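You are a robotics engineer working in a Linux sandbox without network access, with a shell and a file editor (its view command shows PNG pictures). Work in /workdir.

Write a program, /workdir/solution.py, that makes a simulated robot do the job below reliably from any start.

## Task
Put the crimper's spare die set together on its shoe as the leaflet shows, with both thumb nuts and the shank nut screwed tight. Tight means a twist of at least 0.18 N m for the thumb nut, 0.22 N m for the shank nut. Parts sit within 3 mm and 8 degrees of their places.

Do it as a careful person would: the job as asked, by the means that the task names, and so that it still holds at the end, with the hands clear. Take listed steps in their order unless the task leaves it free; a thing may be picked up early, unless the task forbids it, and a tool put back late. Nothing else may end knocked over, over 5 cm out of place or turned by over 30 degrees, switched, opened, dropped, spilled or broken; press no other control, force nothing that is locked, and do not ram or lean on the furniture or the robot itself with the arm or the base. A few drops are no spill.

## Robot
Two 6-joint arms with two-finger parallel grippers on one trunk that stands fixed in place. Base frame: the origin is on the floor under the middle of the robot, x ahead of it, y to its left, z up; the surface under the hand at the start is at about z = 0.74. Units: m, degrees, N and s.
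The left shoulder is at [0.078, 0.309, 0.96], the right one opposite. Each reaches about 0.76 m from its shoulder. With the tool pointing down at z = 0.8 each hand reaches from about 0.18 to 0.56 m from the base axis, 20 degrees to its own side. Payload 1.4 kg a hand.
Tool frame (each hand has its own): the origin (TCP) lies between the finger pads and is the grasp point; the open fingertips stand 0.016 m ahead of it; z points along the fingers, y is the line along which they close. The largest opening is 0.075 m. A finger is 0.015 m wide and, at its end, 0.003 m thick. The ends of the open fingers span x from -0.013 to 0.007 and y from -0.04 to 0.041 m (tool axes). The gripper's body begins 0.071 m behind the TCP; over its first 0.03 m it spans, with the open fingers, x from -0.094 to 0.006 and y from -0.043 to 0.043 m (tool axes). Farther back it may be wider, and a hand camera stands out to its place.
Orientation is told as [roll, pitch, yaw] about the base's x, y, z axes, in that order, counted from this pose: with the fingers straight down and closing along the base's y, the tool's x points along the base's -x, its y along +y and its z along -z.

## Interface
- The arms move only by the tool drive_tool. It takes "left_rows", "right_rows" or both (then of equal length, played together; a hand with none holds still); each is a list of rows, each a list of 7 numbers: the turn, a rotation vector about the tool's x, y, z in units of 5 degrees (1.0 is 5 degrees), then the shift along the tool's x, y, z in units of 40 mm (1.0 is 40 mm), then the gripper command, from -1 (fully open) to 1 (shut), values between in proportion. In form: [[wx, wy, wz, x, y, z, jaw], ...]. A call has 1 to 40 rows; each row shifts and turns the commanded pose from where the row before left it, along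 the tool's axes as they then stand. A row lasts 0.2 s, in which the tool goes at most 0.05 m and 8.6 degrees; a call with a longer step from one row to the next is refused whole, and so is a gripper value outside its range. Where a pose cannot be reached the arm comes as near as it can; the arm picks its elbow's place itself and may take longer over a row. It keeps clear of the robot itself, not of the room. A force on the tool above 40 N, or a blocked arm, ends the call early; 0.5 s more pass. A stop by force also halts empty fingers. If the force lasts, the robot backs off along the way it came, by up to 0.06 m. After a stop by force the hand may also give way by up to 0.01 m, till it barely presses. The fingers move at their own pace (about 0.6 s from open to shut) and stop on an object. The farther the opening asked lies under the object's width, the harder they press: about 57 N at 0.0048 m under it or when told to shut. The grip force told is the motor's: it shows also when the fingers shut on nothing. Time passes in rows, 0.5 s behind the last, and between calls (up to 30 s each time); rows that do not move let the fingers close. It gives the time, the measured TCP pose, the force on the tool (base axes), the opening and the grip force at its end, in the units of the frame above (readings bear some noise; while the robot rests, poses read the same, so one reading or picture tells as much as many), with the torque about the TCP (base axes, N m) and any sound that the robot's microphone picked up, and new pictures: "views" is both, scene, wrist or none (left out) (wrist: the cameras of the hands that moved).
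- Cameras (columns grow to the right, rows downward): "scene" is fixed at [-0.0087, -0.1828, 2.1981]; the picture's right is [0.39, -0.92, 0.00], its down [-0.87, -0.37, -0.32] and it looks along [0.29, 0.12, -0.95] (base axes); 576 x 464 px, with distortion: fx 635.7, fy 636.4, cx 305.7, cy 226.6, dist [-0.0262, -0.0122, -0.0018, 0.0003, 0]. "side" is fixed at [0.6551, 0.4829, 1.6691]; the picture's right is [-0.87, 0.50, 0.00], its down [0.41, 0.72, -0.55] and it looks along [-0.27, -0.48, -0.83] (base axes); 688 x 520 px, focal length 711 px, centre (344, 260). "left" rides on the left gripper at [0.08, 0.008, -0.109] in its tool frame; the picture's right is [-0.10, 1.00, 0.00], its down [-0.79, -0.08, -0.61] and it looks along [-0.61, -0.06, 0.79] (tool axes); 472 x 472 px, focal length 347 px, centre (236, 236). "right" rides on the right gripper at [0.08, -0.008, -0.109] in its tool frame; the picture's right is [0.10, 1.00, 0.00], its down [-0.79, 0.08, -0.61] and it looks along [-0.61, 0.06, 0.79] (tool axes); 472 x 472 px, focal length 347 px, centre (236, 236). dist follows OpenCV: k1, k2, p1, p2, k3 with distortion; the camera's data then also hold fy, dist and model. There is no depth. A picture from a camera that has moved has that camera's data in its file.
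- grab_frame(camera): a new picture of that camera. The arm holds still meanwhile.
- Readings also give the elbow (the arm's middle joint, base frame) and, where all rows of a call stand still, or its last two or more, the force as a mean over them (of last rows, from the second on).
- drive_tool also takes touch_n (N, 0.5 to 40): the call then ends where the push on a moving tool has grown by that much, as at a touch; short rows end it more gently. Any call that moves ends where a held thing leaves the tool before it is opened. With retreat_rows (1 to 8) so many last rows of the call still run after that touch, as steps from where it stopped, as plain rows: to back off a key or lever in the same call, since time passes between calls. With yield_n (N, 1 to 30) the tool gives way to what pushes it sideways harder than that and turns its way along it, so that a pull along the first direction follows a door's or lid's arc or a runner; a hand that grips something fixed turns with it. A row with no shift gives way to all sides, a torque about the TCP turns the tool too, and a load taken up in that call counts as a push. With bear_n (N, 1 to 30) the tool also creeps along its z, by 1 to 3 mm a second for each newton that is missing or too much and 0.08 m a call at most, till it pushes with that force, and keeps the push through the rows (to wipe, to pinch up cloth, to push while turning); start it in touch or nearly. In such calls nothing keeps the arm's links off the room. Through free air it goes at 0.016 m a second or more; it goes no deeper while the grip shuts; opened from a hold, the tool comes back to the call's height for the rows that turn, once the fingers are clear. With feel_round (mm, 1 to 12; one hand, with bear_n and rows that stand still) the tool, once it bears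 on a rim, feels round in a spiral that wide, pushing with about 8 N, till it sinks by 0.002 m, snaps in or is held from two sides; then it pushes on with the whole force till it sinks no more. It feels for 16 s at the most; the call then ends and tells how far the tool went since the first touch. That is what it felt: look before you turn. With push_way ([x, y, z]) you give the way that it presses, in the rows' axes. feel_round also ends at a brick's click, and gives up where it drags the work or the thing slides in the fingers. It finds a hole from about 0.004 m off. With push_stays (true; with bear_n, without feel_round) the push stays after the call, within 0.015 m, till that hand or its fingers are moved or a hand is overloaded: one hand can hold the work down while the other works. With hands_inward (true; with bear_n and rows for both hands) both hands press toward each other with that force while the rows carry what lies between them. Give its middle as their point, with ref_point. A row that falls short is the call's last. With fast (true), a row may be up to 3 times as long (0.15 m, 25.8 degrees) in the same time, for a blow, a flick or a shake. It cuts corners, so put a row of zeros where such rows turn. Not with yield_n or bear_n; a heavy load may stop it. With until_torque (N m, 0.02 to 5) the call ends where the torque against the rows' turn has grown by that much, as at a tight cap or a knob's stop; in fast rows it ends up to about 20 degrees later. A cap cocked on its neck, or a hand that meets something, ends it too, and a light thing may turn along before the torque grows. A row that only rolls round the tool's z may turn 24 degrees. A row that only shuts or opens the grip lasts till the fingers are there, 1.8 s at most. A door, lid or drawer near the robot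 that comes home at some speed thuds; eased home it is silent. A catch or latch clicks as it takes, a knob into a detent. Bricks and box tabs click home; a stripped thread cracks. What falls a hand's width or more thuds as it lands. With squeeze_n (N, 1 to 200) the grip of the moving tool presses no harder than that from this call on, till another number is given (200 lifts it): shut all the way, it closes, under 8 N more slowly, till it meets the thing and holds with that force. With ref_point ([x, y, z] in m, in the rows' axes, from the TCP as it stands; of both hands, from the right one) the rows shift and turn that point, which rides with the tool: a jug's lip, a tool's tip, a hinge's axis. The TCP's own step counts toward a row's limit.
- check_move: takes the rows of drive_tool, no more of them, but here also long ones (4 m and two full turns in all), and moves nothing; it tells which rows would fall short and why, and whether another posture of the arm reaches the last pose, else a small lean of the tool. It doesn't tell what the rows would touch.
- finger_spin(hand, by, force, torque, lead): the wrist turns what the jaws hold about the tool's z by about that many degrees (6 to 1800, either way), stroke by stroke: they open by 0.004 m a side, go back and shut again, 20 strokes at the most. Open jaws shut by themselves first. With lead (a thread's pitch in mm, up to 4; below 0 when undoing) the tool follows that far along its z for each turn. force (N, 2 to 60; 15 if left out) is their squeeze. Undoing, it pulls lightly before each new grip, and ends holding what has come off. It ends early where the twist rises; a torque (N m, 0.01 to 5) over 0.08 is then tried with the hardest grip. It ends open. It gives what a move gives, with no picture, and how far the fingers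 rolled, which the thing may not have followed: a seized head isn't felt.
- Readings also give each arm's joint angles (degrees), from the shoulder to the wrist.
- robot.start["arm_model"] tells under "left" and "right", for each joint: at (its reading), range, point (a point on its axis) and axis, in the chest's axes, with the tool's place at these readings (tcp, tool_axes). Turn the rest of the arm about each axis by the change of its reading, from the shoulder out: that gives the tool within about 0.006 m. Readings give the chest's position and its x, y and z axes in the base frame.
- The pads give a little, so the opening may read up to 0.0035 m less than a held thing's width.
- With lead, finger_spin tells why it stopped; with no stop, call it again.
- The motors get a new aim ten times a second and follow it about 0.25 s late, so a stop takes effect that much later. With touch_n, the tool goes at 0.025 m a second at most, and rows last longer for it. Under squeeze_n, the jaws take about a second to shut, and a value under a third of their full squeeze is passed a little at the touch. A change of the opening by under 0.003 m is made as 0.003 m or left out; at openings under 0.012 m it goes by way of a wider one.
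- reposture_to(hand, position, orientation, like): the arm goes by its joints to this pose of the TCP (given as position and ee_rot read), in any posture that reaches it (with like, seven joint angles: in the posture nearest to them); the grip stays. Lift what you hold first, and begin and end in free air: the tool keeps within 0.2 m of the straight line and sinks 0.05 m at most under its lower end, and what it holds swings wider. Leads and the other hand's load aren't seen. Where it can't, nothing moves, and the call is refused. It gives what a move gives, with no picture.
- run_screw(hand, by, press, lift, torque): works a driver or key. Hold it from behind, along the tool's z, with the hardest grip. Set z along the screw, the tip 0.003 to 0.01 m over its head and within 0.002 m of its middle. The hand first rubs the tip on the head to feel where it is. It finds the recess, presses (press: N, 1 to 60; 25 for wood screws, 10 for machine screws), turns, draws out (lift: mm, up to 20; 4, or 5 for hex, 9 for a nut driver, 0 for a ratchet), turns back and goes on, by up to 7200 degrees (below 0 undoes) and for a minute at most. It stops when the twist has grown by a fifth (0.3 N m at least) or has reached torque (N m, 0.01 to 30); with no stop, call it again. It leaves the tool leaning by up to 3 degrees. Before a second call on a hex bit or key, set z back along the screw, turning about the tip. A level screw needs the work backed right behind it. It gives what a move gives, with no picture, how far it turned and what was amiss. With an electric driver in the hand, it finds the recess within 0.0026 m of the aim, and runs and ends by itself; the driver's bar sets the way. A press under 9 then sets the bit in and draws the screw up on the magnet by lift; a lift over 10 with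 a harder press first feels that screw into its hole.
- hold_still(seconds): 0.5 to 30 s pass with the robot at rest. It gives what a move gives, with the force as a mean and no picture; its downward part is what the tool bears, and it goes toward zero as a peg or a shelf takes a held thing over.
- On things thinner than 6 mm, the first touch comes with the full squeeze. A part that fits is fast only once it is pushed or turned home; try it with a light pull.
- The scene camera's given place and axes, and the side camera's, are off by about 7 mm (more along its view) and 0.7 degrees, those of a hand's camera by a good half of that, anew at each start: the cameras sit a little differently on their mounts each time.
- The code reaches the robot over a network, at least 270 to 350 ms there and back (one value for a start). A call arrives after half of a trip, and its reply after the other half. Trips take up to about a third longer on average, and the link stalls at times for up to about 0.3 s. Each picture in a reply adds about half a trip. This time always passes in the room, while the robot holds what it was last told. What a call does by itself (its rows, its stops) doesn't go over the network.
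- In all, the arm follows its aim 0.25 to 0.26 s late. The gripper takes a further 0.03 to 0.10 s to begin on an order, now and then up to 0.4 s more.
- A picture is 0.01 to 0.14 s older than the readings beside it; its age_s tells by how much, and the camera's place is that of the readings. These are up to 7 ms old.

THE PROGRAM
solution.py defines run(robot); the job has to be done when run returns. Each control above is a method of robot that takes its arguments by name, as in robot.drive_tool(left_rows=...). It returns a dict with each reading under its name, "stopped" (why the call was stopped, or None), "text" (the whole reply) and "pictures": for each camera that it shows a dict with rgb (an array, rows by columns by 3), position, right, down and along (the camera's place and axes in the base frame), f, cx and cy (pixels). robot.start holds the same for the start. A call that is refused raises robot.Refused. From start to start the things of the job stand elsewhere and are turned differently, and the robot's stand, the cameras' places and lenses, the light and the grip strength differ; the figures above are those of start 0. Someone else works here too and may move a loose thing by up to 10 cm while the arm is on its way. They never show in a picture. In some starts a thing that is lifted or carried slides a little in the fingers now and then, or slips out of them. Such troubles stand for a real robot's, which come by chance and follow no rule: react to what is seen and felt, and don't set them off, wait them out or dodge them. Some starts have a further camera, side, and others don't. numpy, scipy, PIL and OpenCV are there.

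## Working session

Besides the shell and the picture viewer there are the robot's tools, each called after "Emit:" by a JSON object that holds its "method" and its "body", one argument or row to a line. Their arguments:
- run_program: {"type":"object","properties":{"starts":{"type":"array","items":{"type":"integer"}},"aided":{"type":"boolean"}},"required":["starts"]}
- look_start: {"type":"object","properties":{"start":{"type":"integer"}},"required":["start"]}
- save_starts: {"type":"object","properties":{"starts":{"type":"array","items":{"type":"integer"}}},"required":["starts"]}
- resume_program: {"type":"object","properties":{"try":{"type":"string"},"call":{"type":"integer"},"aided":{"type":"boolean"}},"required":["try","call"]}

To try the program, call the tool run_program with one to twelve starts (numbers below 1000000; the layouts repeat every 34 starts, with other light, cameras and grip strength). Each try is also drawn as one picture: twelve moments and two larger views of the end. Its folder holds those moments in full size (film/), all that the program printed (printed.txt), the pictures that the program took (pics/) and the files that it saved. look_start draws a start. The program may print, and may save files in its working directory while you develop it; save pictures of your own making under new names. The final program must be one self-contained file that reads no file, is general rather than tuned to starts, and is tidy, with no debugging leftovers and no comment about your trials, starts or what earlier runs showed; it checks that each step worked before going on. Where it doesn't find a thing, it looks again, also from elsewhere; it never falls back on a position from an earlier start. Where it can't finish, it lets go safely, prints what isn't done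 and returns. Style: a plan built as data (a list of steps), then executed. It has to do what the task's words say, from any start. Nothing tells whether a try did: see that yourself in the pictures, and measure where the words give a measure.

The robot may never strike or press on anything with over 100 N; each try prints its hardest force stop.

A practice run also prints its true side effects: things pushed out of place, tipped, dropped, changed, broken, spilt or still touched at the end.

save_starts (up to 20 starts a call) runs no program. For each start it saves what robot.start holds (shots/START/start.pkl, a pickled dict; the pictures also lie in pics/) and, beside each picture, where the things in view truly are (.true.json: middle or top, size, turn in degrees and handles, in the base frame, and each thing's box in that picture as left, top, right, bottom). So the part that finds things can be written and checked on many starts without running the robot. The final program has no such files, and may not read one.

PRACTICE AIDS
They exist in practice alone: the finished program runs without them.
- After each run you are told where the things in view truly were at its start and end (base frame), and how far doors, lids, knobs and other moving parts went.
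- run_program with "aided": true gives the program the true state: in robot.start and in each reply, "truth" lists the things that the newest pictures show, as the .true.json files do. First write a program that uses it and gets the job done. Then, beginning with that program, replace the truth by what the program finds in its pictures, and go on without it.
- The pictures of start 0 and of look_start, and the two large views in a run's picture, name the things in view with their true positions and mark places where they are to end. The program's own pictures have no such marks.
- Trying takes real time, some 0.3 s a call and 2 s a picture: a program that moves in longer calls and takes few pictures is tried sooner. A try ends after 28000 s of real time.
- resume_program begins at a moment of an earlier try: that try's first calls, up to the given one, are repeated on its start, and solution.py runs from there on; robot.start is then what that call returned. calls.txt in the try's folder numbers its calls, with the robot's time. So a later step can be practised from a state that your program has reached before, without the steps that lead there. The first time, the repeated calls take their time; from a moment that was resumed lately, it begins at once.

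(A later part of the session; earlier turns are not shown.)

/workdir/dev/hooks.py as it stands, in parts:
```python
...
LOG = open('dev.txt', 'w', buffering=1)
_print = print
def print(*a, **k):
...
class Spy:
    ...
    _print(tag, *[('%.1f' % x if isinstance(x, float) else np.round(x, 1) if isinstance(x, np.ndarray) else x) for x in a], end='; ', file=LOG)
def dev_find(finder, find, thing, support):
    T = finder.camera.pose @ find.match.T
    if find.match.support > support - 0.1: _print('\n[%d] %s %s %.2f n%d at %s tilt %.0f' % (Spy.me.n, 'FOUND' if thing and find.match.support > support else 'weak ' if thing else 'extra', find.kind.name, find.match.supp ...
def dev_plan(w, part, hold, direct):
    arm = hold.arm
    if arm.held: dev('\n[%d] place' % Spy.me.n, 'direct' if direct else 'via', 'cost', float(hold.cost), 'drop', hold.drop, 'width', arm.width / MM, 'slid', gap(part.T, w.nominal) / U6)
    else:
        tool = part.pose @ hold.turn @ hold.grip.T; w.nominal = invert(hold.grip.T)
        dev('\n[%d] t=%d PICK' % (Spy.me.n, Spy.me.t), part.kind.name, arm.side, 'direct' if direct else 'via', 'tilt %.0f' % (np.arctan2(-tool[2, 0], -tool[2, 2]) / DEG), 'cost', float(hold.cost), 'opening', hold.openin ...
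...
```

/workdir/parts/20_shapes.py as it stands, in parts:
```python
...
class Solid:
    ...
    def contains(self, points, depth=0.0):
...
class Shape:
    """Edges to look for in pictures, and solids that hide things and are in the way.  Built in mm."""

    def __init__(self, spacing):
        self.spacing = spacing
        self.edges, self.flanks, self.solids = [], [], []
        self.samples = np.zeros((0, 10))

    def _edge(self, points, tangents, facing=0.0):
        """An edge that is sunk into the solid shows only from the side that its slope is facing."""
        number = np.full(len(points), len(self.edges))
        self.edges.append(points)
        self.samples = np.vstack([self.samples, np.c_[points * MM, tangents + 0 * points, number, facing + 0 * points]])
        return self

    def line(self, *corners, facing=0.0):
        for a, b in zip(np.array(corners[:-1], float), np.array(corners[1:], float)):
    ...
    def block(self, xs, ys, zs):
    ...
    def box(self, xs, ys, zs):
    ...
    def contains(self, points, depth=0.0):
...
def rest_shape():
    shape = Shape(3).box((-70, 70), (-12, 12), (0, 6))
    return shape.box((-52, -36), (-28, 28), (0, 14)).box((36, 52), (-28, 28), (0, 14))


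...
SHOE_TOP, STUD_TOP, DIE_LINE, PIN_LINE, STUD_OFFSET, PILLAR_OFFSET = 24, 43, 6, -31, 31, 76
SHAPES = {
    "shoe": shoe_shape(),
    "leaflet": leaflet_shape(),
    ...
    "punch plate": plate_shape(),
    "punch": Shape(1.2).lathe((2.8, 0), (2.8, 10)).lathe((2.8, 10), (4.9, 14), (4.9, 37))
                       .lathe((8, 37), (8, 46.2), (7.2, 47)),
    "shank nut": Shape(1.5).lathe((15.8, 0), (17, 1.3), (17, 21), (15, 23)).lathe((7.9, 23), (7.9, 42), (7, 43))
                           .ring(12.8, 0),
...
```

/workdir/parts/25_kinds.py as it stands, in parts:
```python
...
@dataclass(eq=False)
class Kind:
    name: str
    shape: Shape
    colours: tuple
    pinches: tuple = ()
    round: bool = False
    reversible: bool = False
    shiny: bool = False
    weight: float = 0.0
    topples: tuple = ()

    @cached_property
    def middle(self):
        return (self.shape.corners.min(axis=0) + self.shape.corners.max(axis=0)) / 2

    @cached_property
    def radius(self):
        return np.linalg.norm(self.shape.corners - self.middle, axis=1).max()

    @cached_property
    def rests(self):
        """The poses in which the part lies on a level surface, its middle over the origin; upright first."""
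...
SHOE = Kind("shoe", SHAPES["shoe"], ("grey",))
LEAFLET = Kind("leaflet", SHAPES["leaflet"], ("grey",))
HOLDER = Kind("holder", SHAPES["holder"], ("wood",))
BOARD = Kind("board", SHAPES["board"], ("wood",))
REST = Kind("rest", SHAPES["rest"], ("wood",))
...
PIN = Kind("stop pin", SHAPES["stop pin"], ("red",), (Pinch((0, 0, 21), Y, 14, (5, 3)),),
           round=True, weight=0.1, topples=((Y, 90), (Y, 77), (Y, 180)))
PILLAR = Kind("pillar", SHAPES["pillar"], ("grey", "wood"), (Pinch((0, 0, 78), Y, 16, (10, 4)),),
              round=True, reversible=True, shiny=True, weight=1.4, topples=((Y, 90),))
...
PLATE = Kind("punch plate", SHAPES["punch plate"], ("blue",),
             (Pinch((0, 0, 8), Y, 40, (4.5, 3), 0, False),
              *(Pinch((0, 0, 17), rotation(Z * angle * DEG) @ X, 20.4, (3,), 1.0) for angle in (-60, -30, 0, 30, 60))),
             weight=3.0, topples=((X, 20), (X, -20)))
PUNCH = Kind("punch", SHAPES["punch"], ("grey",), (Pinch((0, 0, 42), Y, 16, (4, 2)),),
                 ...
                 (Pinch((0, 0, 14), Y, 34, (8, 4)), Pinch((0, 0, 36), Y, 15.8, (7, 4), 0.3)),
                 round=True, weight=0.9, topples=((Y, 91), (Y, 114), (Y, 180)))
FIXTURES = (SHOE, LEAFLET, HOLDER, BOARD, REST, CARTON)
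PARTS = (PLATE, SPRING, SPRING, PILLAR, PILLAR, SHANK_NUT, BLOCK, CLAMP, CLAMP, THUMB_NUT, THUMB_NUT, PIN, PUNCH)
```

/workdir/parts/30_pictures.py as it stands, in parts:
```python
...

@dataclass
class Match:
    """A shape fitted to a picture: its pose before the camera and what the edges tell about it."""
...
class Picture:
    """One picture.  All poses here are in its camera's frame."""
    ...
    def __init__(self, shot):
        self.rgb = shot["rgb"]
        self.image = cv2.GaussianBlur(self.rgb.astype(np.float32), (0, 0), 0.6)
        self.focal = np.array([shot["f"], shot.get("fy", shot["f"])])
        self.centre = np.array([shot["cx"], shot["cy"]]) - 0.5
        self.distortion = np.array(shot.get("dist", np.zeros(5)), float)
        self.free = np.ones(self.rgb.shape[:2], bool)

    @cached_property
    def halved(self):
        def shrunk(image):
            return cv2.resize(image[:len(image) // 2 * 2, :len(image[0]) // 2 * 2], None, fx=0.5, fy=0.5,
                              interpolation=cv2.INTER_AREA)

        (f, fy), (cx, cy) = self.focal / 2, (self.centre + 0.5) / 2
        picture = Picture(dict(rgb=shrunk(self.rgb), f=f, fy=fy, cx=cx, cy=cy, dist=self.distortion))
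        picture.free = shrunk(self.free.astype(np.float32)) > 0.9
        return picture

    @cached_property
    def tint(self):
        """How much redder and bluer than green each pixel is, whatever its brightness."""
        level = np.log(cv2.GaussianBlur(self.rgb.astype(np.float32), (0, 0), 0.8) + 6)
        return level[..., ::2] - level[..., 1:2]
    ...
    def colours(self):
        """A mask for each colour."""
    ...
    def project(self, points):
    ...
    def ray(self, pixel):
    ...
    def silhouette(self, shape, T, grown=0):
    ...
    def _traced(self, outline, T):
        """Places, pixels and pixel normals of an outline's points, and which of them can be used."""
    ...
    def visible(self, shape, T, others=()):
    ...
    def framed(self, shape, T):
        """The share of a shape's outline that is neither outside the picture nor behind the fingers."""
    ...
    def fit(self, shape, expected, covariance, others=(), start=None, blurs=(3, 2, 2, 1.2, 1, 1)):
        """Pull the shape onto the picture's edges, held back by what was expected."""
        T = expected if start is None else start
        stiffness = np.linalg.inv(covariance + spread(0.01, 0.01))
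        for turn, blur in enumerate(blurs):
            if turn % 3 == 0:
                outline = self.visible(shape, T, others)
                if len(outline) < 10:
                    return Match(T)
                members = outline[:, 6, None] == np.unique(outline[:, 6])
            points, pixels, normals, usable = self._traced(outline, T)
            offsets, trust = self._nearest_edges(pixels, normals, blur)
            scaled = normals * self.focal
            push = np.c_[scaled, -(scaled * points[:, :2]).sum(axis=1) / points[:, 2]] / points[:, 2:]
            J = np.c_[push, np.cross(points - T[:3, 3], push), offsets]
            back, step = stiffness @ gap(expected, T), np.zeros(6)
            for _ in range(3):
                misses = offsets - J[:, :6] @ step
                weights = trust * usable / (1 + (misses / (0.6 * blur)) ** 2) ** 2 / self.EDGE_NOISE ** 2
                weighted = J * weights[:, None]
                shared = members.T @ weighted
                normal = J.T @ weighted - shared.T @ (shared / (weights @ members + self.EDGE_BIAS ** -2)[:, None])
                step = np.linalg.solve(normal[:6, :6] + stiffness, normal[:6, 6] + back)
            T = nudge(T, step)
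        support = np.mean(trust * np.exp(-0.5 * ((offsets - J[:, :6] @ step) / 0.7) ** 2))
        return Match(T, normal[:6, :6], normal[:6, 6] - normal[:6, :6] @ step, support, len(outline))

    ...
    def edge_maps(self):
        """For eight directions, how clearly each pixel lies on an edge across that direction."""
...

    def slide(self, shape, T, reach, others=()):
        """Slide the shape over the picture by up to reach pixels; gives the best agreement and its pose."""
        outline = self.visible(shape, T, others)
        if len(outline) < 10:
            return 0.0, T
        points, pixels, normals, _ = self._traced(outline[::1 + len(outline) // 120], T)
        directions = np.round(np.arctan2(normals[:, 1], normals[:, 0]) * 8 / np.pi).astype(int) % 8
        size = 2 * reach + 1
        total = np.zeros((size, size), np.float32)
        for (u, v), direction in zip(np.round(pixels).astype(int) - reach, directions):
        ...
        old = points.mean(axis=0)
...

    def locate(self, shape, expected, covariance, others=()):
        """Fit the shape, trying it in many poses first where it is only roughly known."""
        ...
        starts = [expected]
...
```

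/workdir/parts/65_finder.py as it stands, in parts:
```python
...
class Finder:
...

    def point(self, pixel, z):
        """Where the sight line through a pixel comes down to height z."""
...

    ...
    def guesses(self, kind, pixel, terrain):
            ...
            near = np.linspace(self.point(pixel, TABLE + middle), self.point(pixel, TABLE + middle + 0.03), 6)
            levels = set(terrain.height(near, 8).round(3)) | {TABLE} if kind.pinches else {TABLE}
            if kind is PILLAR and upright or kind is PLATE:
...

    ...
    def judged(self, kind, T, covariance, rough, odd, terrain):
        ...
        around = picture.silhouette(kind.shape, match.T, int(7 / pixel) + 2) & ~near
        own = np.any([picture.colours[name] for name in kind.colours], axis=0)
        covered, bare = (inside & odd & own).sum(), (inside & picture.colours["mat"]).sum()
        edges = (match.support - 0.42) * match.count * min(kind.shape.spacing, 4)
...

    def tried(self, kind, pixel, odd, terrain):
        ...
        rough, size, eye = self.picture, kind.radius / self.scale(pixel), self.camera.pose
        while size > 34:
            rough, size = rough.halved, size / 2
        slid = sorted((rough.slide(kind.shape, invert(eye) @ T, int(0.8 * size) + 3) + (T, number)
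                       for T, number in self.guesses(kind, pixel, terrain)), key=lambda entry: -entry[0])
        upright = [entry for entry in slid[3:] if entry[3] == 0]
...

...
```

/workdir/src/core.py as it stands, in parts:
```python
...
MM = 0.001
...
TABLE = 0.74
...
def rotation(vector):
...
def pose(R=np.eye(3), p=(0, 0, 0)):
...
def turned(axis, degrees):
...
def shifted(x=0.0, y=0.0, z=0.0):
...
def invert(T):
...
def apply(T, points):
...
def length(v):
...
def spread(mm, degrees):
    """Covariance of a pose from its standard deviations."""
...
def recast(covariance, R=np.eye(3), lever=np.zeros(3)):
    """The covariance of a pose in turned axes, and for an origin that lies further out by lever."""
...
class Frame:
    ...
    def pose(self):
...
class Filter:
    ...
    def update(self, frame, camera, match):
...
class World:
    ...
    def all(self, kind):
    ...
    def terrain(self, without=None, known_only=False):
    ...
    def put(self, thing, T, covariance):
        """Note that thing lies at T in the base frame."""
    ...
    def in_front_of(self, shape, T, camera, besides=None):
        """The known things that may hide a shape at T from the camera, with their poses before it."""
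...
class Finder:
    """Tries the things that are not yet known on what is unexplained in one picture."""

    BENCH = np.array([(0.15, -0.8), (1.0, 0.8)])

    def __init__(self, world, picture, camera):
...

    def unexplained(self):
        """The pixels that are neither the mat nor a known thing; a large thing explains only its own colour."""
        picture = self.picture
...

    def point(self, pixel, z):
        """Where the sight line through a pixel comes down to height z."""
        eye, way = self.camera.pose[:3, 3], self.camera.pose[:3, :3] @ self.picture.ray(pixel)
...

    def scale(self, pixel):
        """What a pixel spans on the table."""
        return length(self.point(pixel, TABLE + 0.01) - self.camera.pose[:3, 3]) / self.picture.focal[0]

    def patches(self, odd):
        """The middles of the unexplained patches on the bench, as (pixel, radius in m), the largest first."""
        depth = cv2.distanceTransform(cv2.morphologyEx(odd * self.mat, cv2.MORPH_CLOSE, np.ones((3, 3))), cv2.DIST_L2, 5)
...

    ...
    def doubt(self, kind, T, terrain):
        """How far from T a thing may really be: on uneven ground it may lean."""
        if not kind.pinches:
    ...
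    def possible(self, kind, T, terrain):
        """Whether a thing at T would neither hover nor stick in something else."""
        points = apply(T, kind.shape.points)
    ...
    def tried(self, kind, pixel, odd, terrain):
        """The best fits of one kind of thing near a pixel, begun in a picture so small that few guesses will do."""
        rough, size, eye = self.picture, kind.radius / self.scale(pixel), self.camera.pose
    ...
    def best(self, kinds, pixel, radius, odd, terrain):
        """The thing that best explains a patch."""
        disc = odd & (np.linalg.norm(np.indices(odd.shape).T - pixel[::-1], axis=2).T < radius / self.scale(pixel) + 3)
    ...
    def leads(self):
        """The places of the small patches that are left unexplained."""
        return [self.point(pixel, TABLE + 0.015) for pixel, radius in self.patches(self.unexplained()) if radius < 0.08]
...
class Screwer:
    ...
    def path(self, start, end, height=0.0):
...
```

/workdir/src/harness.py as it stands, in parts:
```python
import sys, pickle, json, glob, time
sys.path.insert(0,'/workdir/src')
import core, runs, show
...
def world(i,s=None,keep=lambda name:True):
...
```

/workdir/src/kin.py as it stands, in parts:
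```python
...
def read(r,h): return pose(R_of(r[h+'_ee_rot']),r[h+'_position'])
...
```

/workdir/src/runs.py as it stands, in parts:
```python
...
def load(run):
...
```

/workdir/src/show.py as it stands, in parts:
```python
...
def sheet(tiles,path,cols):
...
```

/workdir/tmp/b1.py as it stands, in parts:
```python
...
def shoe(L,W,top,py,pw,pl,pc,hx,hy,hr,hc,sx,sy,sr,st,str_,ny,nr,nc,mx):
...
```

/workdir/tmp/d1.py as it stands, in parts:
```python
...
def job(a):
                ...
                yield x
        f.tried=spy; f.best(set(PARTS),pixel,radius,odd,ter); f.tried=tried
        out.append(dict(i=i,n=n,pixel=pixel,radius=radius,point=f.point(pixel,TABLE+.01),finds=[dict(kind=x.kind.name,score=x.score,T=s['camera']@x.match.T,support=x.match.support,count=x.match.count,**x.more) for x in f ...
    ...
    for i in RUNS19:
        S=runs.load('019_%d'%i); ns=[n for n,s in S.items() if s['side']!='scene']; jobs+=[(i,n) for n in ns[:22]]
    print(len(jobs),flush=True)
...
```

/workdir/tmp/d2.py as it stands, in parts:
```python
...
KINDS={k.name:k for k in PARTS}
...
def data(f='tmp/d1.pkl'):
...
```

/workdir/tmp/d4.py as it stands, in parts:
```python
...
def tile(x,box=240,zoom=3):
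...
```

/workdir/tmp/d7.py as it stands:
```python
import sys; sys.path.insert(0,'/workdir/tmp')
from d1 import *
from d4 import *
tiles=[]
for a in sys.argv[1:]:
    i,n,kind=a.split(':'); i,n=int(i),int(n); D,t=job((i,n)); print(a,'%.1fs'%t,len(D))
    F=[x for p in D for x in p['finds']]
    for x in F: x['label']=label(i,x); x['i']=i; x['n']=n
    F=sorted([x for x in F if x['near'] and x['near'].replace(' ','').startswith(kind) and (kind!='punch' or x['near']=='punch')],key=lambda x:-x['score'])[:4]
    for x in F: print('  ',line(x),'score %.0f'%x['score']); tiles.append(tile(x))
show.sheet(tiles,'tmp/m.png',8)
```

View /workdir/tmp/m.png

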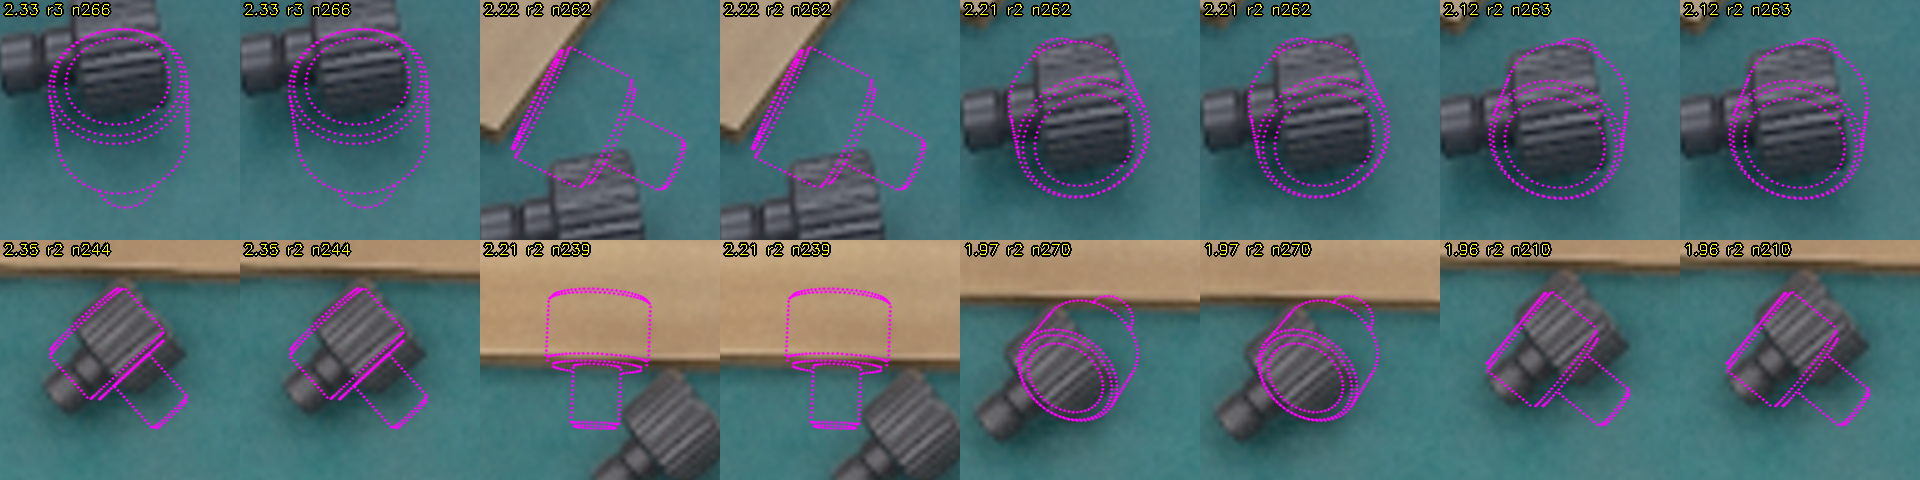

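```bash
cd /workdir && python - <<'EOF'
p='parts/30_pictures.py'; s=open(p).read()
a=s.index("    def slide("); b=s.index("    def locate(")
s=s[:a]+'''    def slide(self, shape, T, reach, others=(), reward=None):
        """Slide the shape over the picture by up to reach pixels; gives the best agreement and its pose.

        Its edges count, and if reward is given, also what that map holds for the pixels it covers.
        """
        outline = self.visible(shape, T, others)
        if len(outline) < 10:
            return 0.0, T
        points, pixels, normals, _ = self._traced(outline, T)
        directions = np.round(np.arctan2(normals[:, 1], normals[:, 0]) * 8 / np.pi) % 8
        marks = list(dict.fromkeys(map(tuple, np.c_[np.round(pixels) - reach, directions].astype(int).tolist())))
        some, size = marks[::1 + len(marks) // 120], 2 * reach + 1
        total = np.zeros((size, size), np.float32)
        for u, v, direction in some:
            patch = self.edge_maps[direction][max(v, 0):v + size, max(u, 0):u + size]
            total[max(-v, 0):, max(-u, 0):][:patch.shape[0], :patch.shape[1]] += patch
        total *= len(marks) ** 0.5 / len(some)
        cover = self.silhouette(shape, T).astype(np.uint8) if reward is not None else None
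        if cover is not None and cover.any():
            u, v, width, height = cv2.boundingRect(cover)
            total += cv2.matchTemplate(np.pad(reward, reach)[v:v + height + 2 * reach, u:u + width + 2 * reach],
                                       cover[v:v + height, u:u + width].astype(np.float32), cv2.TM_CCORR)
        moved = np.array(np.unravel_index(total.argmax(), total.shape))[::-1] - reach
        old = points.mean(axis=0)
        new = old + np.r_[moved / self.focal * old[2], 0]
        return total.max(), pose(rotation(np.cross(old, new) / length(old) / length(new))) @ T

'''+s[b:]
a=s.index("    @cached_property\n    def halved("); b=s.index("    @cached_property\n    def tint(")
s=s[:a]+'''    @cached_property
    def halved(self):
        (f, fy), (cx, cy) = self.focal / 2, (self.centre + 0.5) / 2
        picture = Picture(dict(rgb=halve(self.rgb), f=f, fy=fy, cx=cx, cy=cy, dist=self.distortion))
        picture.free = halve(self.free) > 0.9
        return picture

'''+s[b:]
s=s.replace('''@dataclass
class Match:''','''def halve(image):
    even = image[:image.shape[0] // 2 * 2, :image.shape[1] // 2 * 2].astype(np.float32)
    return cv2.resize(even, None, fx=0.5, fy=0.5, interpolation=cv2.INTER_AREA)


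@dataclass
class Match:''')
s=s.replace("J[:, :6] @ step) / 0.7) ** 2))\n","J[:, :6] @ step) / 0.7) ** 2)) / shape.clarity\n")
open(p,'w').write(s)

p='parts/20_shapes.py'; s=open(p).read()
s=s.replace('''    """Edges to look for in pictures, and solids that hide things and are in the way.  Built in mm."""

    def __init__(self, spacing):
        self.spacing = spacing
''','''    """Edges to look for in pictures, and solids that hide things and are in the way.  Built in mm.

    Clarity is the share of the edges that can be expected to show.
    """

    def __init__(self, spacing, clarity=1.0):
        self.spacing, self.clarity = spacing, clarity
''')
s=s.replace('"punch": Shape(1.2)','"punch": Shape(1.2, 0.82)').replace('"shank nut": Shape(1.5)','"shank nut": Shape(1.5, 0.93)').replace("shape = Shape(3).box((-70, 70), (-12, 12)","shape = Shape(3, 0.9).box((-70, 70), (-12, 12)")
open(p,'w').write(s)

p='parts/65_finder.py'; s=open(p).read()
s=s.replace("levels = set(terrain.height(near, 8).round(3)) | {TABLE} if kind.pinches else {TABLE}","levels = {round(level * 250) / 250 for level in [TABLE, *terrain.height(near, 8).tolist() * bool(kind.pinches)]}")
s=s.replace('''        while size > 34:
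            rough, size = rough.halved, size / 2
        slid = sorted((rough.slide(kind.shape, invert(eye) @ T, int(0.8 * size) + 3) + (T, number)
''','''        reward = (odd & self.coloured(kind)) - np.float32(0.2 if kind.shiny else 1) * self.picture.colours["mat"]
        while size > 34:
            rough, size, reward = rough.halved, size / 2, halve(reward)
        reward = (reward * 3 / size ** 2).astype(np.float32)
        slid = sorted((rough.slide(kind.shape, invert(eye) @ T, int(0.8 * size) + 3, (), reward) + (T, number)
''')
s=s.replace('''        own = np.any([picture.colours[name] for name in kind.colours], axis=0)
''','''        own = self.coloured(kind)
''')
s=s.replace('''    def point(self, pixel, z):''','''    def coloured(self, kind):
        return np.any([self.picture.colours[name] for name in kind.colours], axis=0)

    def point(self, pixel, z):''')
open(p,'w').write(s)
EOF
python build.py dev/hooks.py; sed -i 's/\[:4\]/[:2]/' tmp/d7.py; python tmp/d7.py 33:27:shank 13:32:shank 4:24:shank 21:40:punch 27:43:punch 8:43:punch 1:41:pillar
```

```text
33:27:shank 15.0s 12
   33:27 true shank nut near=shank nut sup 0.73 cov 0.89 bare 0.11 spill 0.00 light 0.56 px 0.71 tilt 92/92 framed 1.00 score 156
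   33:27 true shank nut near=shank nut sup 0.72 cov 0.89 bare 0.11 spill 0.00 light 0.56 px 0.71 tilt 92/92 framed 1.00 score 154
13:32:shank 30.8s 12
   13:32 true shank nut near=shank nut sup 0.76 cov 0.87 bare 0.03 spill 0.02 light 0.54 px 0.68 tilt 92/92 framed 1.00 score 209
   13:32 true shank nut near=shank nut sup 0.75 cov 0.87 bare 0.03 spill 0.02 light 0.54 px 0.68 tilt 92/92 framed 1.00 score 208
4:24:shank 7.7s 6
   4:24 true shank nut near=shank nut sup 0.58 cov 0.92 bare 0.08 spill 0.03 light 0.55 px 0.83 tilt 113/114 framed 1.00 score 130
   4:24 true shank nut near=shank nut sup 0.57 cov 0.92 bare 0.07 spill 0.03 light 0.55 px 0.83 tilt 114/114 framed 1.00 score 125
21:40:punch 15.3s 6
   21:40 true punch near=punch sup 0.62 cov 0.75 bare 0.25 spill 0.00 light 1.25 px 0.70 tilt 0/0 framed 1.00 score 51
   21:40 pose punch near=punch sup 0.19 cov 0.75 bare 0.25 spill 0.02 light 1.25 px 0.71 tilt 180/0 framed 1.00 score -36
27:43:punch 2.8s 1
   27:43 true punch near=punch sup 0.70 cov 0.62 bare 0.38 spill 0.00 light 0.87 px 0.87 tilt 0/0 framed 1.00 score 85
   27:43 false clamp near=punch sup 0.37 cov 0.46 bare 0.54 spill 0.04 light 0.83 px 0.91 tilt 86/None framed 1.00 score -16
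8:43:punch 32.5s 14
   8:43 true punch near=punch sup 0.68 cov 0.66 bare 0.31 spill 0.03 light 1.34 px 0.69 tilt 0/0 framed 1.00 score 67
   8:43 false clamp near=punch sup 0.68 cov 0.10 bare 0.00 spill 0.10 light 0.81 px 0.67 tilt 67/None framed 1.00 score 48
1:41:pillar 13.8s 5
   1:41 true pillar near=pillar sup 0.75 cov 0.43 bare 0.01 spill 0.01 light 1.11 px 0.63 tilt 0/0 framed 1.00 score 112
   1:41 true pillar near=pillar sup 0.77 cov 0.30 bare 0.01 spill 0.01 light 1.18 px 0.63 tilt 0/0 framed 1.00 score 100
```

```bash
cd /workdir && cat > tmp/d9.py <<'EOF'
import sys; sys.path.insert(0,'/workdir/src')
from harness import *
tiles=[]
for a in sys.argv[1:]:
    i,n=map(int,a.split(':')); s=runs.load('019_%d'%i)[n]; p=runs.picture(s); w=world(i,s); f=Finder(w,p,w.scene); odd=f.unexplained()
    im=p.rgb.copy(); im[odd&~cv2.erode(odd.astype('u1'),np.ones((3,3))).astype(bool)]=(255,255,0)
    for px,r in f.patches(odd): cv2.circle(im,tuple(px.tolist()),4,(255,0,0),-1)
    tiles.append(im[::-1,::-1])
show.sheet(tiles,'tmp/m.png',4)
EOF
python tmp/d9.py 13:32 8:43 33:27 21:40
```

```text
(no output)
```

View /workdir/tmp/m.png

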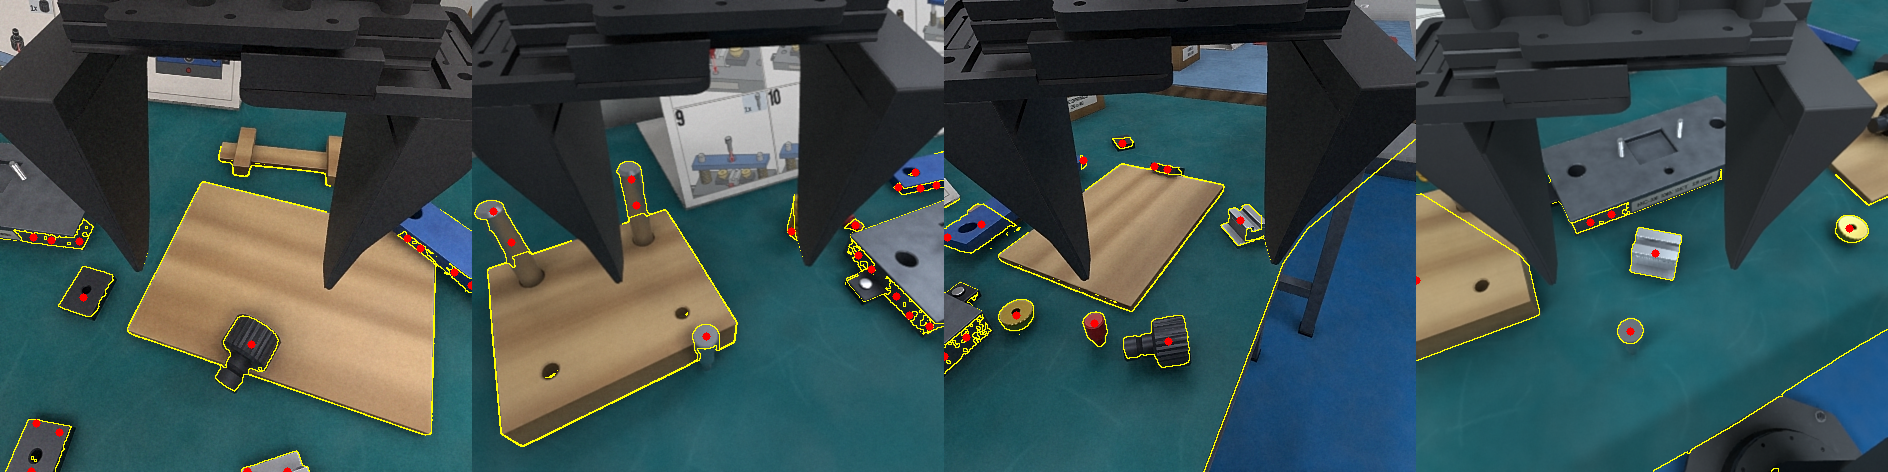

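```bash
cd /workdir && cat > parts/65_finder.py <<'EOF'


# ------------------------------------------------------------------ finding things

@dataclass
class Find:
    """A thing fitted to a patch: score tells how much it explains, trust how well."""
    score: float
    trust: float
    kind: Kind
    T: np.ndarray
    covariance: np.ndarray
    match: Match
    more: dict = None


class Finder:
    """Tries the things that are not yet known on what is unexplained in one picture.

    A thorough finder also thinks of parts that have fallen over or onto the shoe.
    """

    BENCH = np.array([(0.15, -0.8), (1.0, 0.8)])

    def __init__(self, world, picture, camera, thorough=False):
        self.world, self.picture, self.camera, self.thorough = world, picture, camera, thorough
        self.mat = np.zeros(picture.free.shape, np.uint8)
        points = cv2.findNonZero(cv2.erode(picture.colours["mat"].astype(np.uint8), np.ones((9, 9))))
        if points is not None:
            cv2.fillConvexPoly(self.mat, cv2.convexHull(points), 1)

    def coloured(self, kind):
        return np.any([self.picture.colours[name] for name in kind.colours], axis=0)

    def unexplained(self):
        """The pixels that are neither the mat nor a known thing; a large thing explains only its own colour."""
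        picture, back = self.picture, invert(self.camera.pose)
        odd = picture.free & ~picture.colours["mat"]
        for thing in self.world.things:
            shown = odd & picture.silhouette(thing.shape, back @ thing.pose, 3) if thing.known else np.False_
            if shown.any() and thing.kind in (HOLDER, BOARD, REST):
                shown &= np.linalg.norm(picture.tint - np.median(picture.tint[shown], axis=0), axis=2) < 0.17
            elif shown.any() and thing.kind in (SHOE, PLATE):
                shown &= self.coloured(thing.kind)
                if thing.kind is SHOE and self.thorough:
                    shown &= ~self.blots(back @ thing.pose)
            odd &= ~shown
        return odd

    def blots(self, T):
        """The pixels on the shoe's top that are much darker or brighter than the rest of it."""
        top, light = self.picture.silhouette(SHOE_FACE, T) & self.picture.free, self.picture.image[..., 1] + 6
        return top & (abs(np.log(light / np.median(light[top]))) > 0.22) if top.any() else top

    def point(self, pixel, z):
        """Where the sight line through a pixel comes down to height z."""
        eye, way = self.camera.pose[:3, 3], self.camera.pose[:3, :3] @ self.picture.ray(pixel)
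        return eye + way * (z - eye[2]) / min(way[2], -0.05)

    def scale(self, pixel):
        """What a pixel spans on the table."""
        return length(self.point(pixel, TABLE + 0.01) - self.camera.pose[:3, 3]) / self.picture.focal[0]

    def patches(self, odd):
        """The middles of the unexplained patches on the bench, as (pixel, radius in m), the largest first."""
        depth = cv2.distanceTransform(cv2.morphologyEx(odd * self.mat, cv2.MORPH_CLOSE, np.ones((3, 3))), cv2.DIST_L2, 5)
        patches = []
        while depth.max() >= 1.9:
            radius, pixel = cv2.minMaxLoc(depth)[1::2]
            point, scale = self.point(pixel, TABLE + 0.01), self.scale(pixel)
            if (self.BENCH[0] < point[:2]).all() and (point[:2] < self.BENCH[1]).all() and radius * scale > 3 * MM:
                patches.append((np.array(pixel), radius * scale))
            cv2.circle(depth, pixel, int(1.6 * radius + 0.008 / scale), 0, -1)
        return patches

    def guesses(self, kind, pixel, terrain):
        """Poses in which a thing of this kind could rest so that it shows at pixel, and whether that is usual."""
        for number, rest in enumerate(kind.rests[:None if self.thorough else kind.usual]):
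            middle, upright = apply(rest, kind.middle)[2], abs(rest[2, 2]) > 0.95
            near = np.linspace(self.point(pixel, TABLE + middle), self.point(pixel, TABLE + middle + 0.03), 6)
            levels = [TABLE, *terrain.height(near, 8).tolist()] if kind.pinches else [TABLE]
            if kind is PLATE or kind is PILLAR and upright:
                levels = [TABLE + 6 * MM]
            if kind in (SHOE, LEAFLET):
                yaws = range(-120, -60, 5)
            else:
                yaws = range(0, 180 if not kind.round else 1 if upright else 360, 10)
            for level, yaw in itertools.product({round(level / 0.004): level for level in levels}.values(), yaws):
                yield shifted(*self.point(pixel, level + middle)[:2], level) @ turned(Z, yaw) @ rest, number < kind.usual

    def doubt(self, kind, T, terrain):
        """How far from T a thing may really be: on uneven ground it may lean."""
        if not kind.pinches:
            return spread((10, 10, 0.05), (0.02, 0.02, 4))
        if kind is PLATE:
            return recast(spread((8, 8, 6), (10, 5, 5)), T[:3, :3])
        corners = apply(T, kind.shape.corners)
        ground = terrain.height(np.vstack([corners, corners.mean(axis=0)]), 3)
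        if kind is not PILLAR and max(abs(ground - corners[:, 2].min())) > 2 * MM:
            return spread((8, 8, 7), (12, 12, 6))
        lean = 0.4 if abs(T[2, 2]) > 0.99 else 4
        return spread((8, 8, 5 if kind is PILLAR else 1), (lean, lean, 6))

    def possible(self, kind, T, terrain):
        """Whether a thing at T would neither hover nor stick in something else."""
        points = apply(T, kind.shape.points)
        lowest = (points[:, 2].min() - TABLE) / MM
        if kind is PILLAR and abs(T[2, 2]) > 0.99:
            return -6 < lowest < 28
        hovering = (points[:, 2] - terrain.height(points, 3)).min() > (22 if kind is PLATE else 5) * MM
        sticking = any(thing.shape.contains(apply(invert(thing.pose), points), 7 * MM).any()
                       for thing in self.world.things if thing.known and kind.pinches)
        return lowest > -6 and not hovering and not sticking

    def judged(self, kind, T, usual, rough, odd, terrain):
        """A thing fitted near T and judged by its edges and by the patch it covers; None if it will not do."""
        picture, back, large = self.picture, invert(self.camera.pose), kind.radius > 0.06
        covariance = recast(self.doubt(kind, T, terrain), lever=-T[:3, :3] @ kind.middle)
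        prior = (kind.shape, back @ T, recast(covariance, back[:3, :3]), self.world.in_front_of(kind.shape, back @ T, self.camera))
        match = picture.fit(*prior, rough.locate(*prior).T)
        if (match.count < 40 or picture.framed(kind.shape, match.T) < (0.5 if large else 0.85)
                or not self.possible(kind, self.camera.pose @ match.T, terrain)):
            return None
        pixel = length(apply(match.T, kind.middle)) / picture.focal[0] / MM
        inside = picture.silhouette(kind.shape, match.T) & picture.free
        around = picture.silhouette(kind.shape, match.T, int(7 / pixel) + 2) & ~picture.silhouette(kind.shape, match.T, 2)
        covered = (odd & self.coloured(kind))[inside].mean()
        bare = picture.colours["mat"][inside].mean() * (0.2 if kind.shiny else 1)
        trust = (match.support - (0.1 if large else 0.4) * odd[around].mean() - 0.5 * max(0, bare - 0.2)
                 - max(0, 0.3 - covered) - (0 if usual else 0.04))
        score = (trust - 0.42) * match.count * min(kind.shape.spacing, 4) + (covered - bare) * inside.sum() * pixel ** 2 / 15
        return Find(score, trust, kind, T, covariance, match, dict(trust=trust, usual=usual, covered=covered, bare=bare, spill=odd[around].mean(), pixel=pixel, framed=picture.framed(kind.shape, match.T), light=0, area=inside.sum()))

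    def tried(self, kind, pixel, odd, terrain):
        """The best fits of one kind of thing near a pixel, begun in a picture so small that few guesses will do."""
        rough, size, back = self.picture, kind.radius / self.scale(pixel), invert(self.camera.pose)
        reward = (odd & self.coloured(kind)) - (0.2 if kind.shiny else 1.0) * self.picture.colours["mat"]
        while size > 34:
            rough, size, reward = rough.halved, size / 2, halve(reward)
        reward = (reward * 3 / size ** 2).astype(np.float32)
        slid = sorted((rough.slide(kind.shape, back @ T, int(0.8 * size) + 3, (), reward) + (T, usual)
                       for T, usual in self.guesses(kind, pixel, terrain)), key=lambda entry: -entry[0])
        for rank, (agreement, moved, guess, usual) in enumerate(slid[:3] + [entry for entry in slid[3:] if entry[3]][:1]):
            place = apply(guess, kind.middle)
            T = shifted(*(self.point(self.picture.project(apply(moved, kind.middle)), place[2]) - place)) @ guess
            find = self.judged(kind, T, usual, rough, odd, terrain)
            if find: find.more.update(agreement=agreement, rank=rank, top=slid[0][0])
            yield find

    def best(self, kinds, pixel, radius, odd, terrain):
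        """The thing that best explains a patch."""
        disc = odd & (np.linalg.norm(np.indices(odd.shape).T - pixel[::-1], axis=2).T < radius / self.scale(pixel) + 3)
        finds = [find for kind in dict.fromkeys(kinds)
                 if self.coloured(kind)[disc].mean() > 0.3 and 0.06 < radius / kind.radius < 1.1
                 and (kind.radius > 0.06 or self.scale(pixel) < 1.1 * MM)
                 for find in self.tried(kind, pixel, odd, terrain) if find]
        return max(finds, key=lambda find: find.score, default=None)

    def discover(self, kinds, trust):
        """Note the missing things of these kinds that fit with at least this trust."""
        if not self.world.missing(kinds):
            return
        odd, terrain = self.unexplained(), self.world.terrain(known_only=True)
        for pixel, radius in self.patches(odd):
            missing = self.world.missing(kinds)
            find = missing and odd[pixel[1], pixel[0]] and self.best(kinds, pixel, radius, odd, terrain)
            thing = find and next((thing for thing in missing if thing.kind is find.kind), None)
            if find: dev_find(self, find, thing, trust)
            if thing and find.trust > trust:
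                self.world.put(thing, find.T, find.covariance)
                self.world.filter.update(thing, self.camera, find.match)
                thing.match = find.match
                odd, terrain = self.unexplained(), self.world.terrain(known_only=True)

    def leads(self):
        """The places of the small patches that are left unexplained."""
        return [self.point(pixel, TABLE + 0.015) for pixel, radius in self.patches(self.unexplained()) if radius < 0.08]
EOF
python - <<'EOF'
p='parts/20_shapes.py'; s=open(p).read()
s=s.replace('''SHAPES = {
''','''SHOE_FACE = Shape(9).block((-97, 97), (-43, 43), (SHOE_TOP - 1, SHOE_TOP))
SHAPES = {
''')
open(p,'w').write(s)
p='parts/25_kinds.py'; s=open(p).read()
s=s.replace('''class Kind:
    name: str''','''class Kind:
    """A kind of thing.  It may rest upright or turned by one of topples; the first usual of these are common."""
    name: str''')
s=s.replace("    topples: tuple = ()\n","    topples: tuple = ()\n    usual: int = 1\n")
s=s.replace("topples=((Y, 90), (Y, 77), (Y, 180)))","topples=((Y, 90), (Y, 77), (Y, 180)), usual=3)")
s=s.replace("topples=((X, 20), (X, -20)))","topples=((X, 20), (X, -20)), usual=3)")
s=s.replace("topples=((Y, 91), (Y, 114), (Y, 180)))","topples=((Y, 91), (Y, 114), (Y, 180)), usual=3)")
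open(p,'w').write(s)
p='dev/hooks.py'; s=open(p).read()
a=s.index("def dev_find"); b=s.index("def dev_plan")
s=s[:a]+'''def dev_find(finder, find, thing, trust):
    T = finder.camera.pose @ find.match.T
    if find.trust > trust - 0.07: _print('\\n[%d] %s %s %.2f/%.2f at %s tilt %.0f' % (Spy.me.n, 'FOUND' if thing and find.trust > trust else 'weak ' if thing else 'extra', find.kind.name, find.trust, find.match.support, np.round(apply(T, find.kind.middle), 3).tolist(), np.degrees(np.arccos(np.clip(T[2, 2], -1, 1)))), end=' ', file=LOG)
'''+s[b:]
open(p,'w').write(s)
s=open('tmp/d1.py').read()
s=s.replace("f=Finder(w,p,w.scene)","f=Finder(w,p,w.scene,True)").replace("f.best(set(PARTS)","f.best(PARTS")
s=s.replace("jobs+=[(i,n) for n in ns[:22]]","jobs+=[(i,n) for n in (ns if i not in (4,6) else ns[:4]+ns[-16:])]")
open('tmp/d1.py','w').write(s)
EOF
python build.py dev/hooks.py; python tmp/d7.py 33:27:shank 8:43:punch; nohup python tmp/d1.py 2 > tmp/d1.out 2>&1 &
```

```text
33:27:shank 5.3s 10
   33:27 true shank nut near=shank nut sup 0.73 cov 0.89 bare 0.11 spill 0.00 light 0.00 px 0.71 tilt 92/92 framed 1.00 score 156
   33:27 true shank nut near=shank nut sup 0.72 cov 0.89 bare 0.11 spill 0.00 light 0.00 px 0.71 tilt 92/92 framed 1.00 score 155
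8:43:punch 13.7s 11
   8:43 true punch near=punch sup 0.68 cov 0.66 bare 0.06 spill 0.03 light 0.00 px 0.69 tilt 0/0 framed 1.00 score 64
   8:43 false clamp near=punch sup 0.41 cov 0.22 bare 0.01 spill 0.07 light 0.00 px 0.69 tilt 18/None framed 1.00 score -15
```

```bash
cd /workdir && sleep 420; cat tmp/d1.out; cat > tmp/d10.py <<'EOF'
import sys; sys.path.insert(0,'/workdir/tmp')
from d4 import *
D=data(); B=[max(p['finds'],key=lambda x:x['score']) for p in D if p['finds']]
q=lambda v:' '.join('%5.2f'%a for a in np.percentile(v,[0,10,50,90,100])) if len(v) else ''
for k in KINDS:
    for lab in('true','pose','false'):
        X_=[x for x in B if x['kind']==k and x['label']==lab]
        if X_: print('%-12s%-5s%4d'%(k,lab,len(X_)),'trust',q([x['trust'] for x in X_]),'|agree',q([x['agreement'] for x in X_ if lab!='true' or x['trust']>.55]),'|rank',np.bincount([x['rank'] for x in X_]))
bad=sorted([x for x in B if x['label']!='true' and x['trust']>.5],key=lambda x:-x['trust'])+[x for x in B if x['label']=='true' and x['trust']<.5]
tiles=[]
for x in bad[:24]:
    x['support']=x['trust']; tiles.append(tile(x,240,3 if x['kind']!='punch plate' else 1))
show.sheet(tiles,'tmp/m.png',8)
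EOF
```

```text
214
```

```bash
cd /workdir && for k in $(seq 56); do if [ $(wc -l < tmp/d1.out) -ge 2 ]; then break; fi; sleep 10; done; cat tmp/d1.out; python tmp/d10.py
```

```text
214
12.328263454348127 1003
punch plate true  120 trust  0.37  0.70  0.79  0.83  0.85 |agree  2.70  3.42  4.97  6.38  7.01 |rank [33 26 31 30]
punch plate pose    2 trust  0.44  0.44  0.45  0.46  0.46 |agree  4.34  4.37  4.46  4.55  4.57 |rank [0 2]
punch plate false  26 trust -0.38 -0.14  0.30  0.42  0.73 |agree  1.41  2.65  3.89  4.65  5.16 |rank [8 5 7 6]
spring      true   35 trust  0.59  0.60  0.67  0.77  0.83 |agree  3.98 11.10 12.19 14.89 15.31 |rank [33  0  0  2]
spring      pose    2 trust  0.48  0.48  0.49  0.50  0.50 |agree  7.94  7.96  8.03  8.11  8.13 |rank [0 1 1]
spring      false   4 trust  0.03  0.06  0.16  0.51  0.65 |agree  1.97  2.03  2.74 11.61 15.18 |rank [3 1]
pillar      true   31 trust  0.05  0.42  0.74  0.80  0.82 |agree  2.01  2.44  3.34  4.15  4.40 |rank [23  1  1  6]
pillar      false  94 trust -0.11  0.06  0.32  0.56  0.67 |agree  0.86  1.67  2.71  5.13  5.89 |rank [28 36 17 13]
shank nut   true   11 trust  0.57  0.61  0.68  0.83  0.83 |agree  5.97  6.18  7.02  7.91  8.29 |rank [2 6 3]
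shank nut   pose    1 trust  0.38  0.38  0.38  0.38  0.38 |agree  6.12  6.12  6.12  6.12  6.12 |rank [0 0 0 1]
shank nut   false  22 trust  0.15  0.28  0.39  0.54  0.55 |agree  2.87  2.99  3.37  4.18  5.02 |rank [8 6 3 5]
die block   true   17 trust  0.66  0.68  0.74  0.77  0.80 |agree  6.26  8.33 10.15 12.80 14.18 |rank [9 4 1 3]
die block   false  49 trust -0.09  0.10  0.33  0.46  0.69 |agree  1.39  2.20  4.32  8.26  8.93 |rank [12 20 15  2]
clamp       true   28 trust  0.67  0.70  0.78  0.82  0.82 |agree  5.68  6.21  7.91  9.68 11.88 |rank [7 9 4 8]
clamp       false  87 trust  0.07  0.24  0.36  0.49  0.62 |agree  0.98  2.68  3.51  4.62  8.88 |rank [34 18 19 16]
thumb nut   true   39 trust  0.61  0.63  0.71  0.77  0.79 |agree 10.66 11.69 13.94 16.36 17.71 |rank [38  1]
thumb nut   pose    1 trust  0.54  0.54  0.54  0.54  0.54 |agree 12.31 12.31 12.31 12.31 12.31 |rank [0 1]
thumb nut   false  36 trust -0.33  0.03  0.18  0.28  0.47 |agree  1.63  3.57  6.74 14.05 17.45 |rank [ 7 14  6  9]
stop pin    true   19 trust  0.51  0.62  0.68  0.74  0.81 |agree  5.94  6.54  7.85  8.31  8.76 |rank [16  2  0  1]
punch       true    5 trust  0.70  0.72  0.76  0.77  0.77 |agree  3.31  3.58  4.15  4.81  5.18 |rank [5]
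punch       false 109 trust -0.17  0.15  0.35  0.48  0.59 |agree  0.97  1.68  2.82  4.24  5.09 |rank [36 32 24 17]
```

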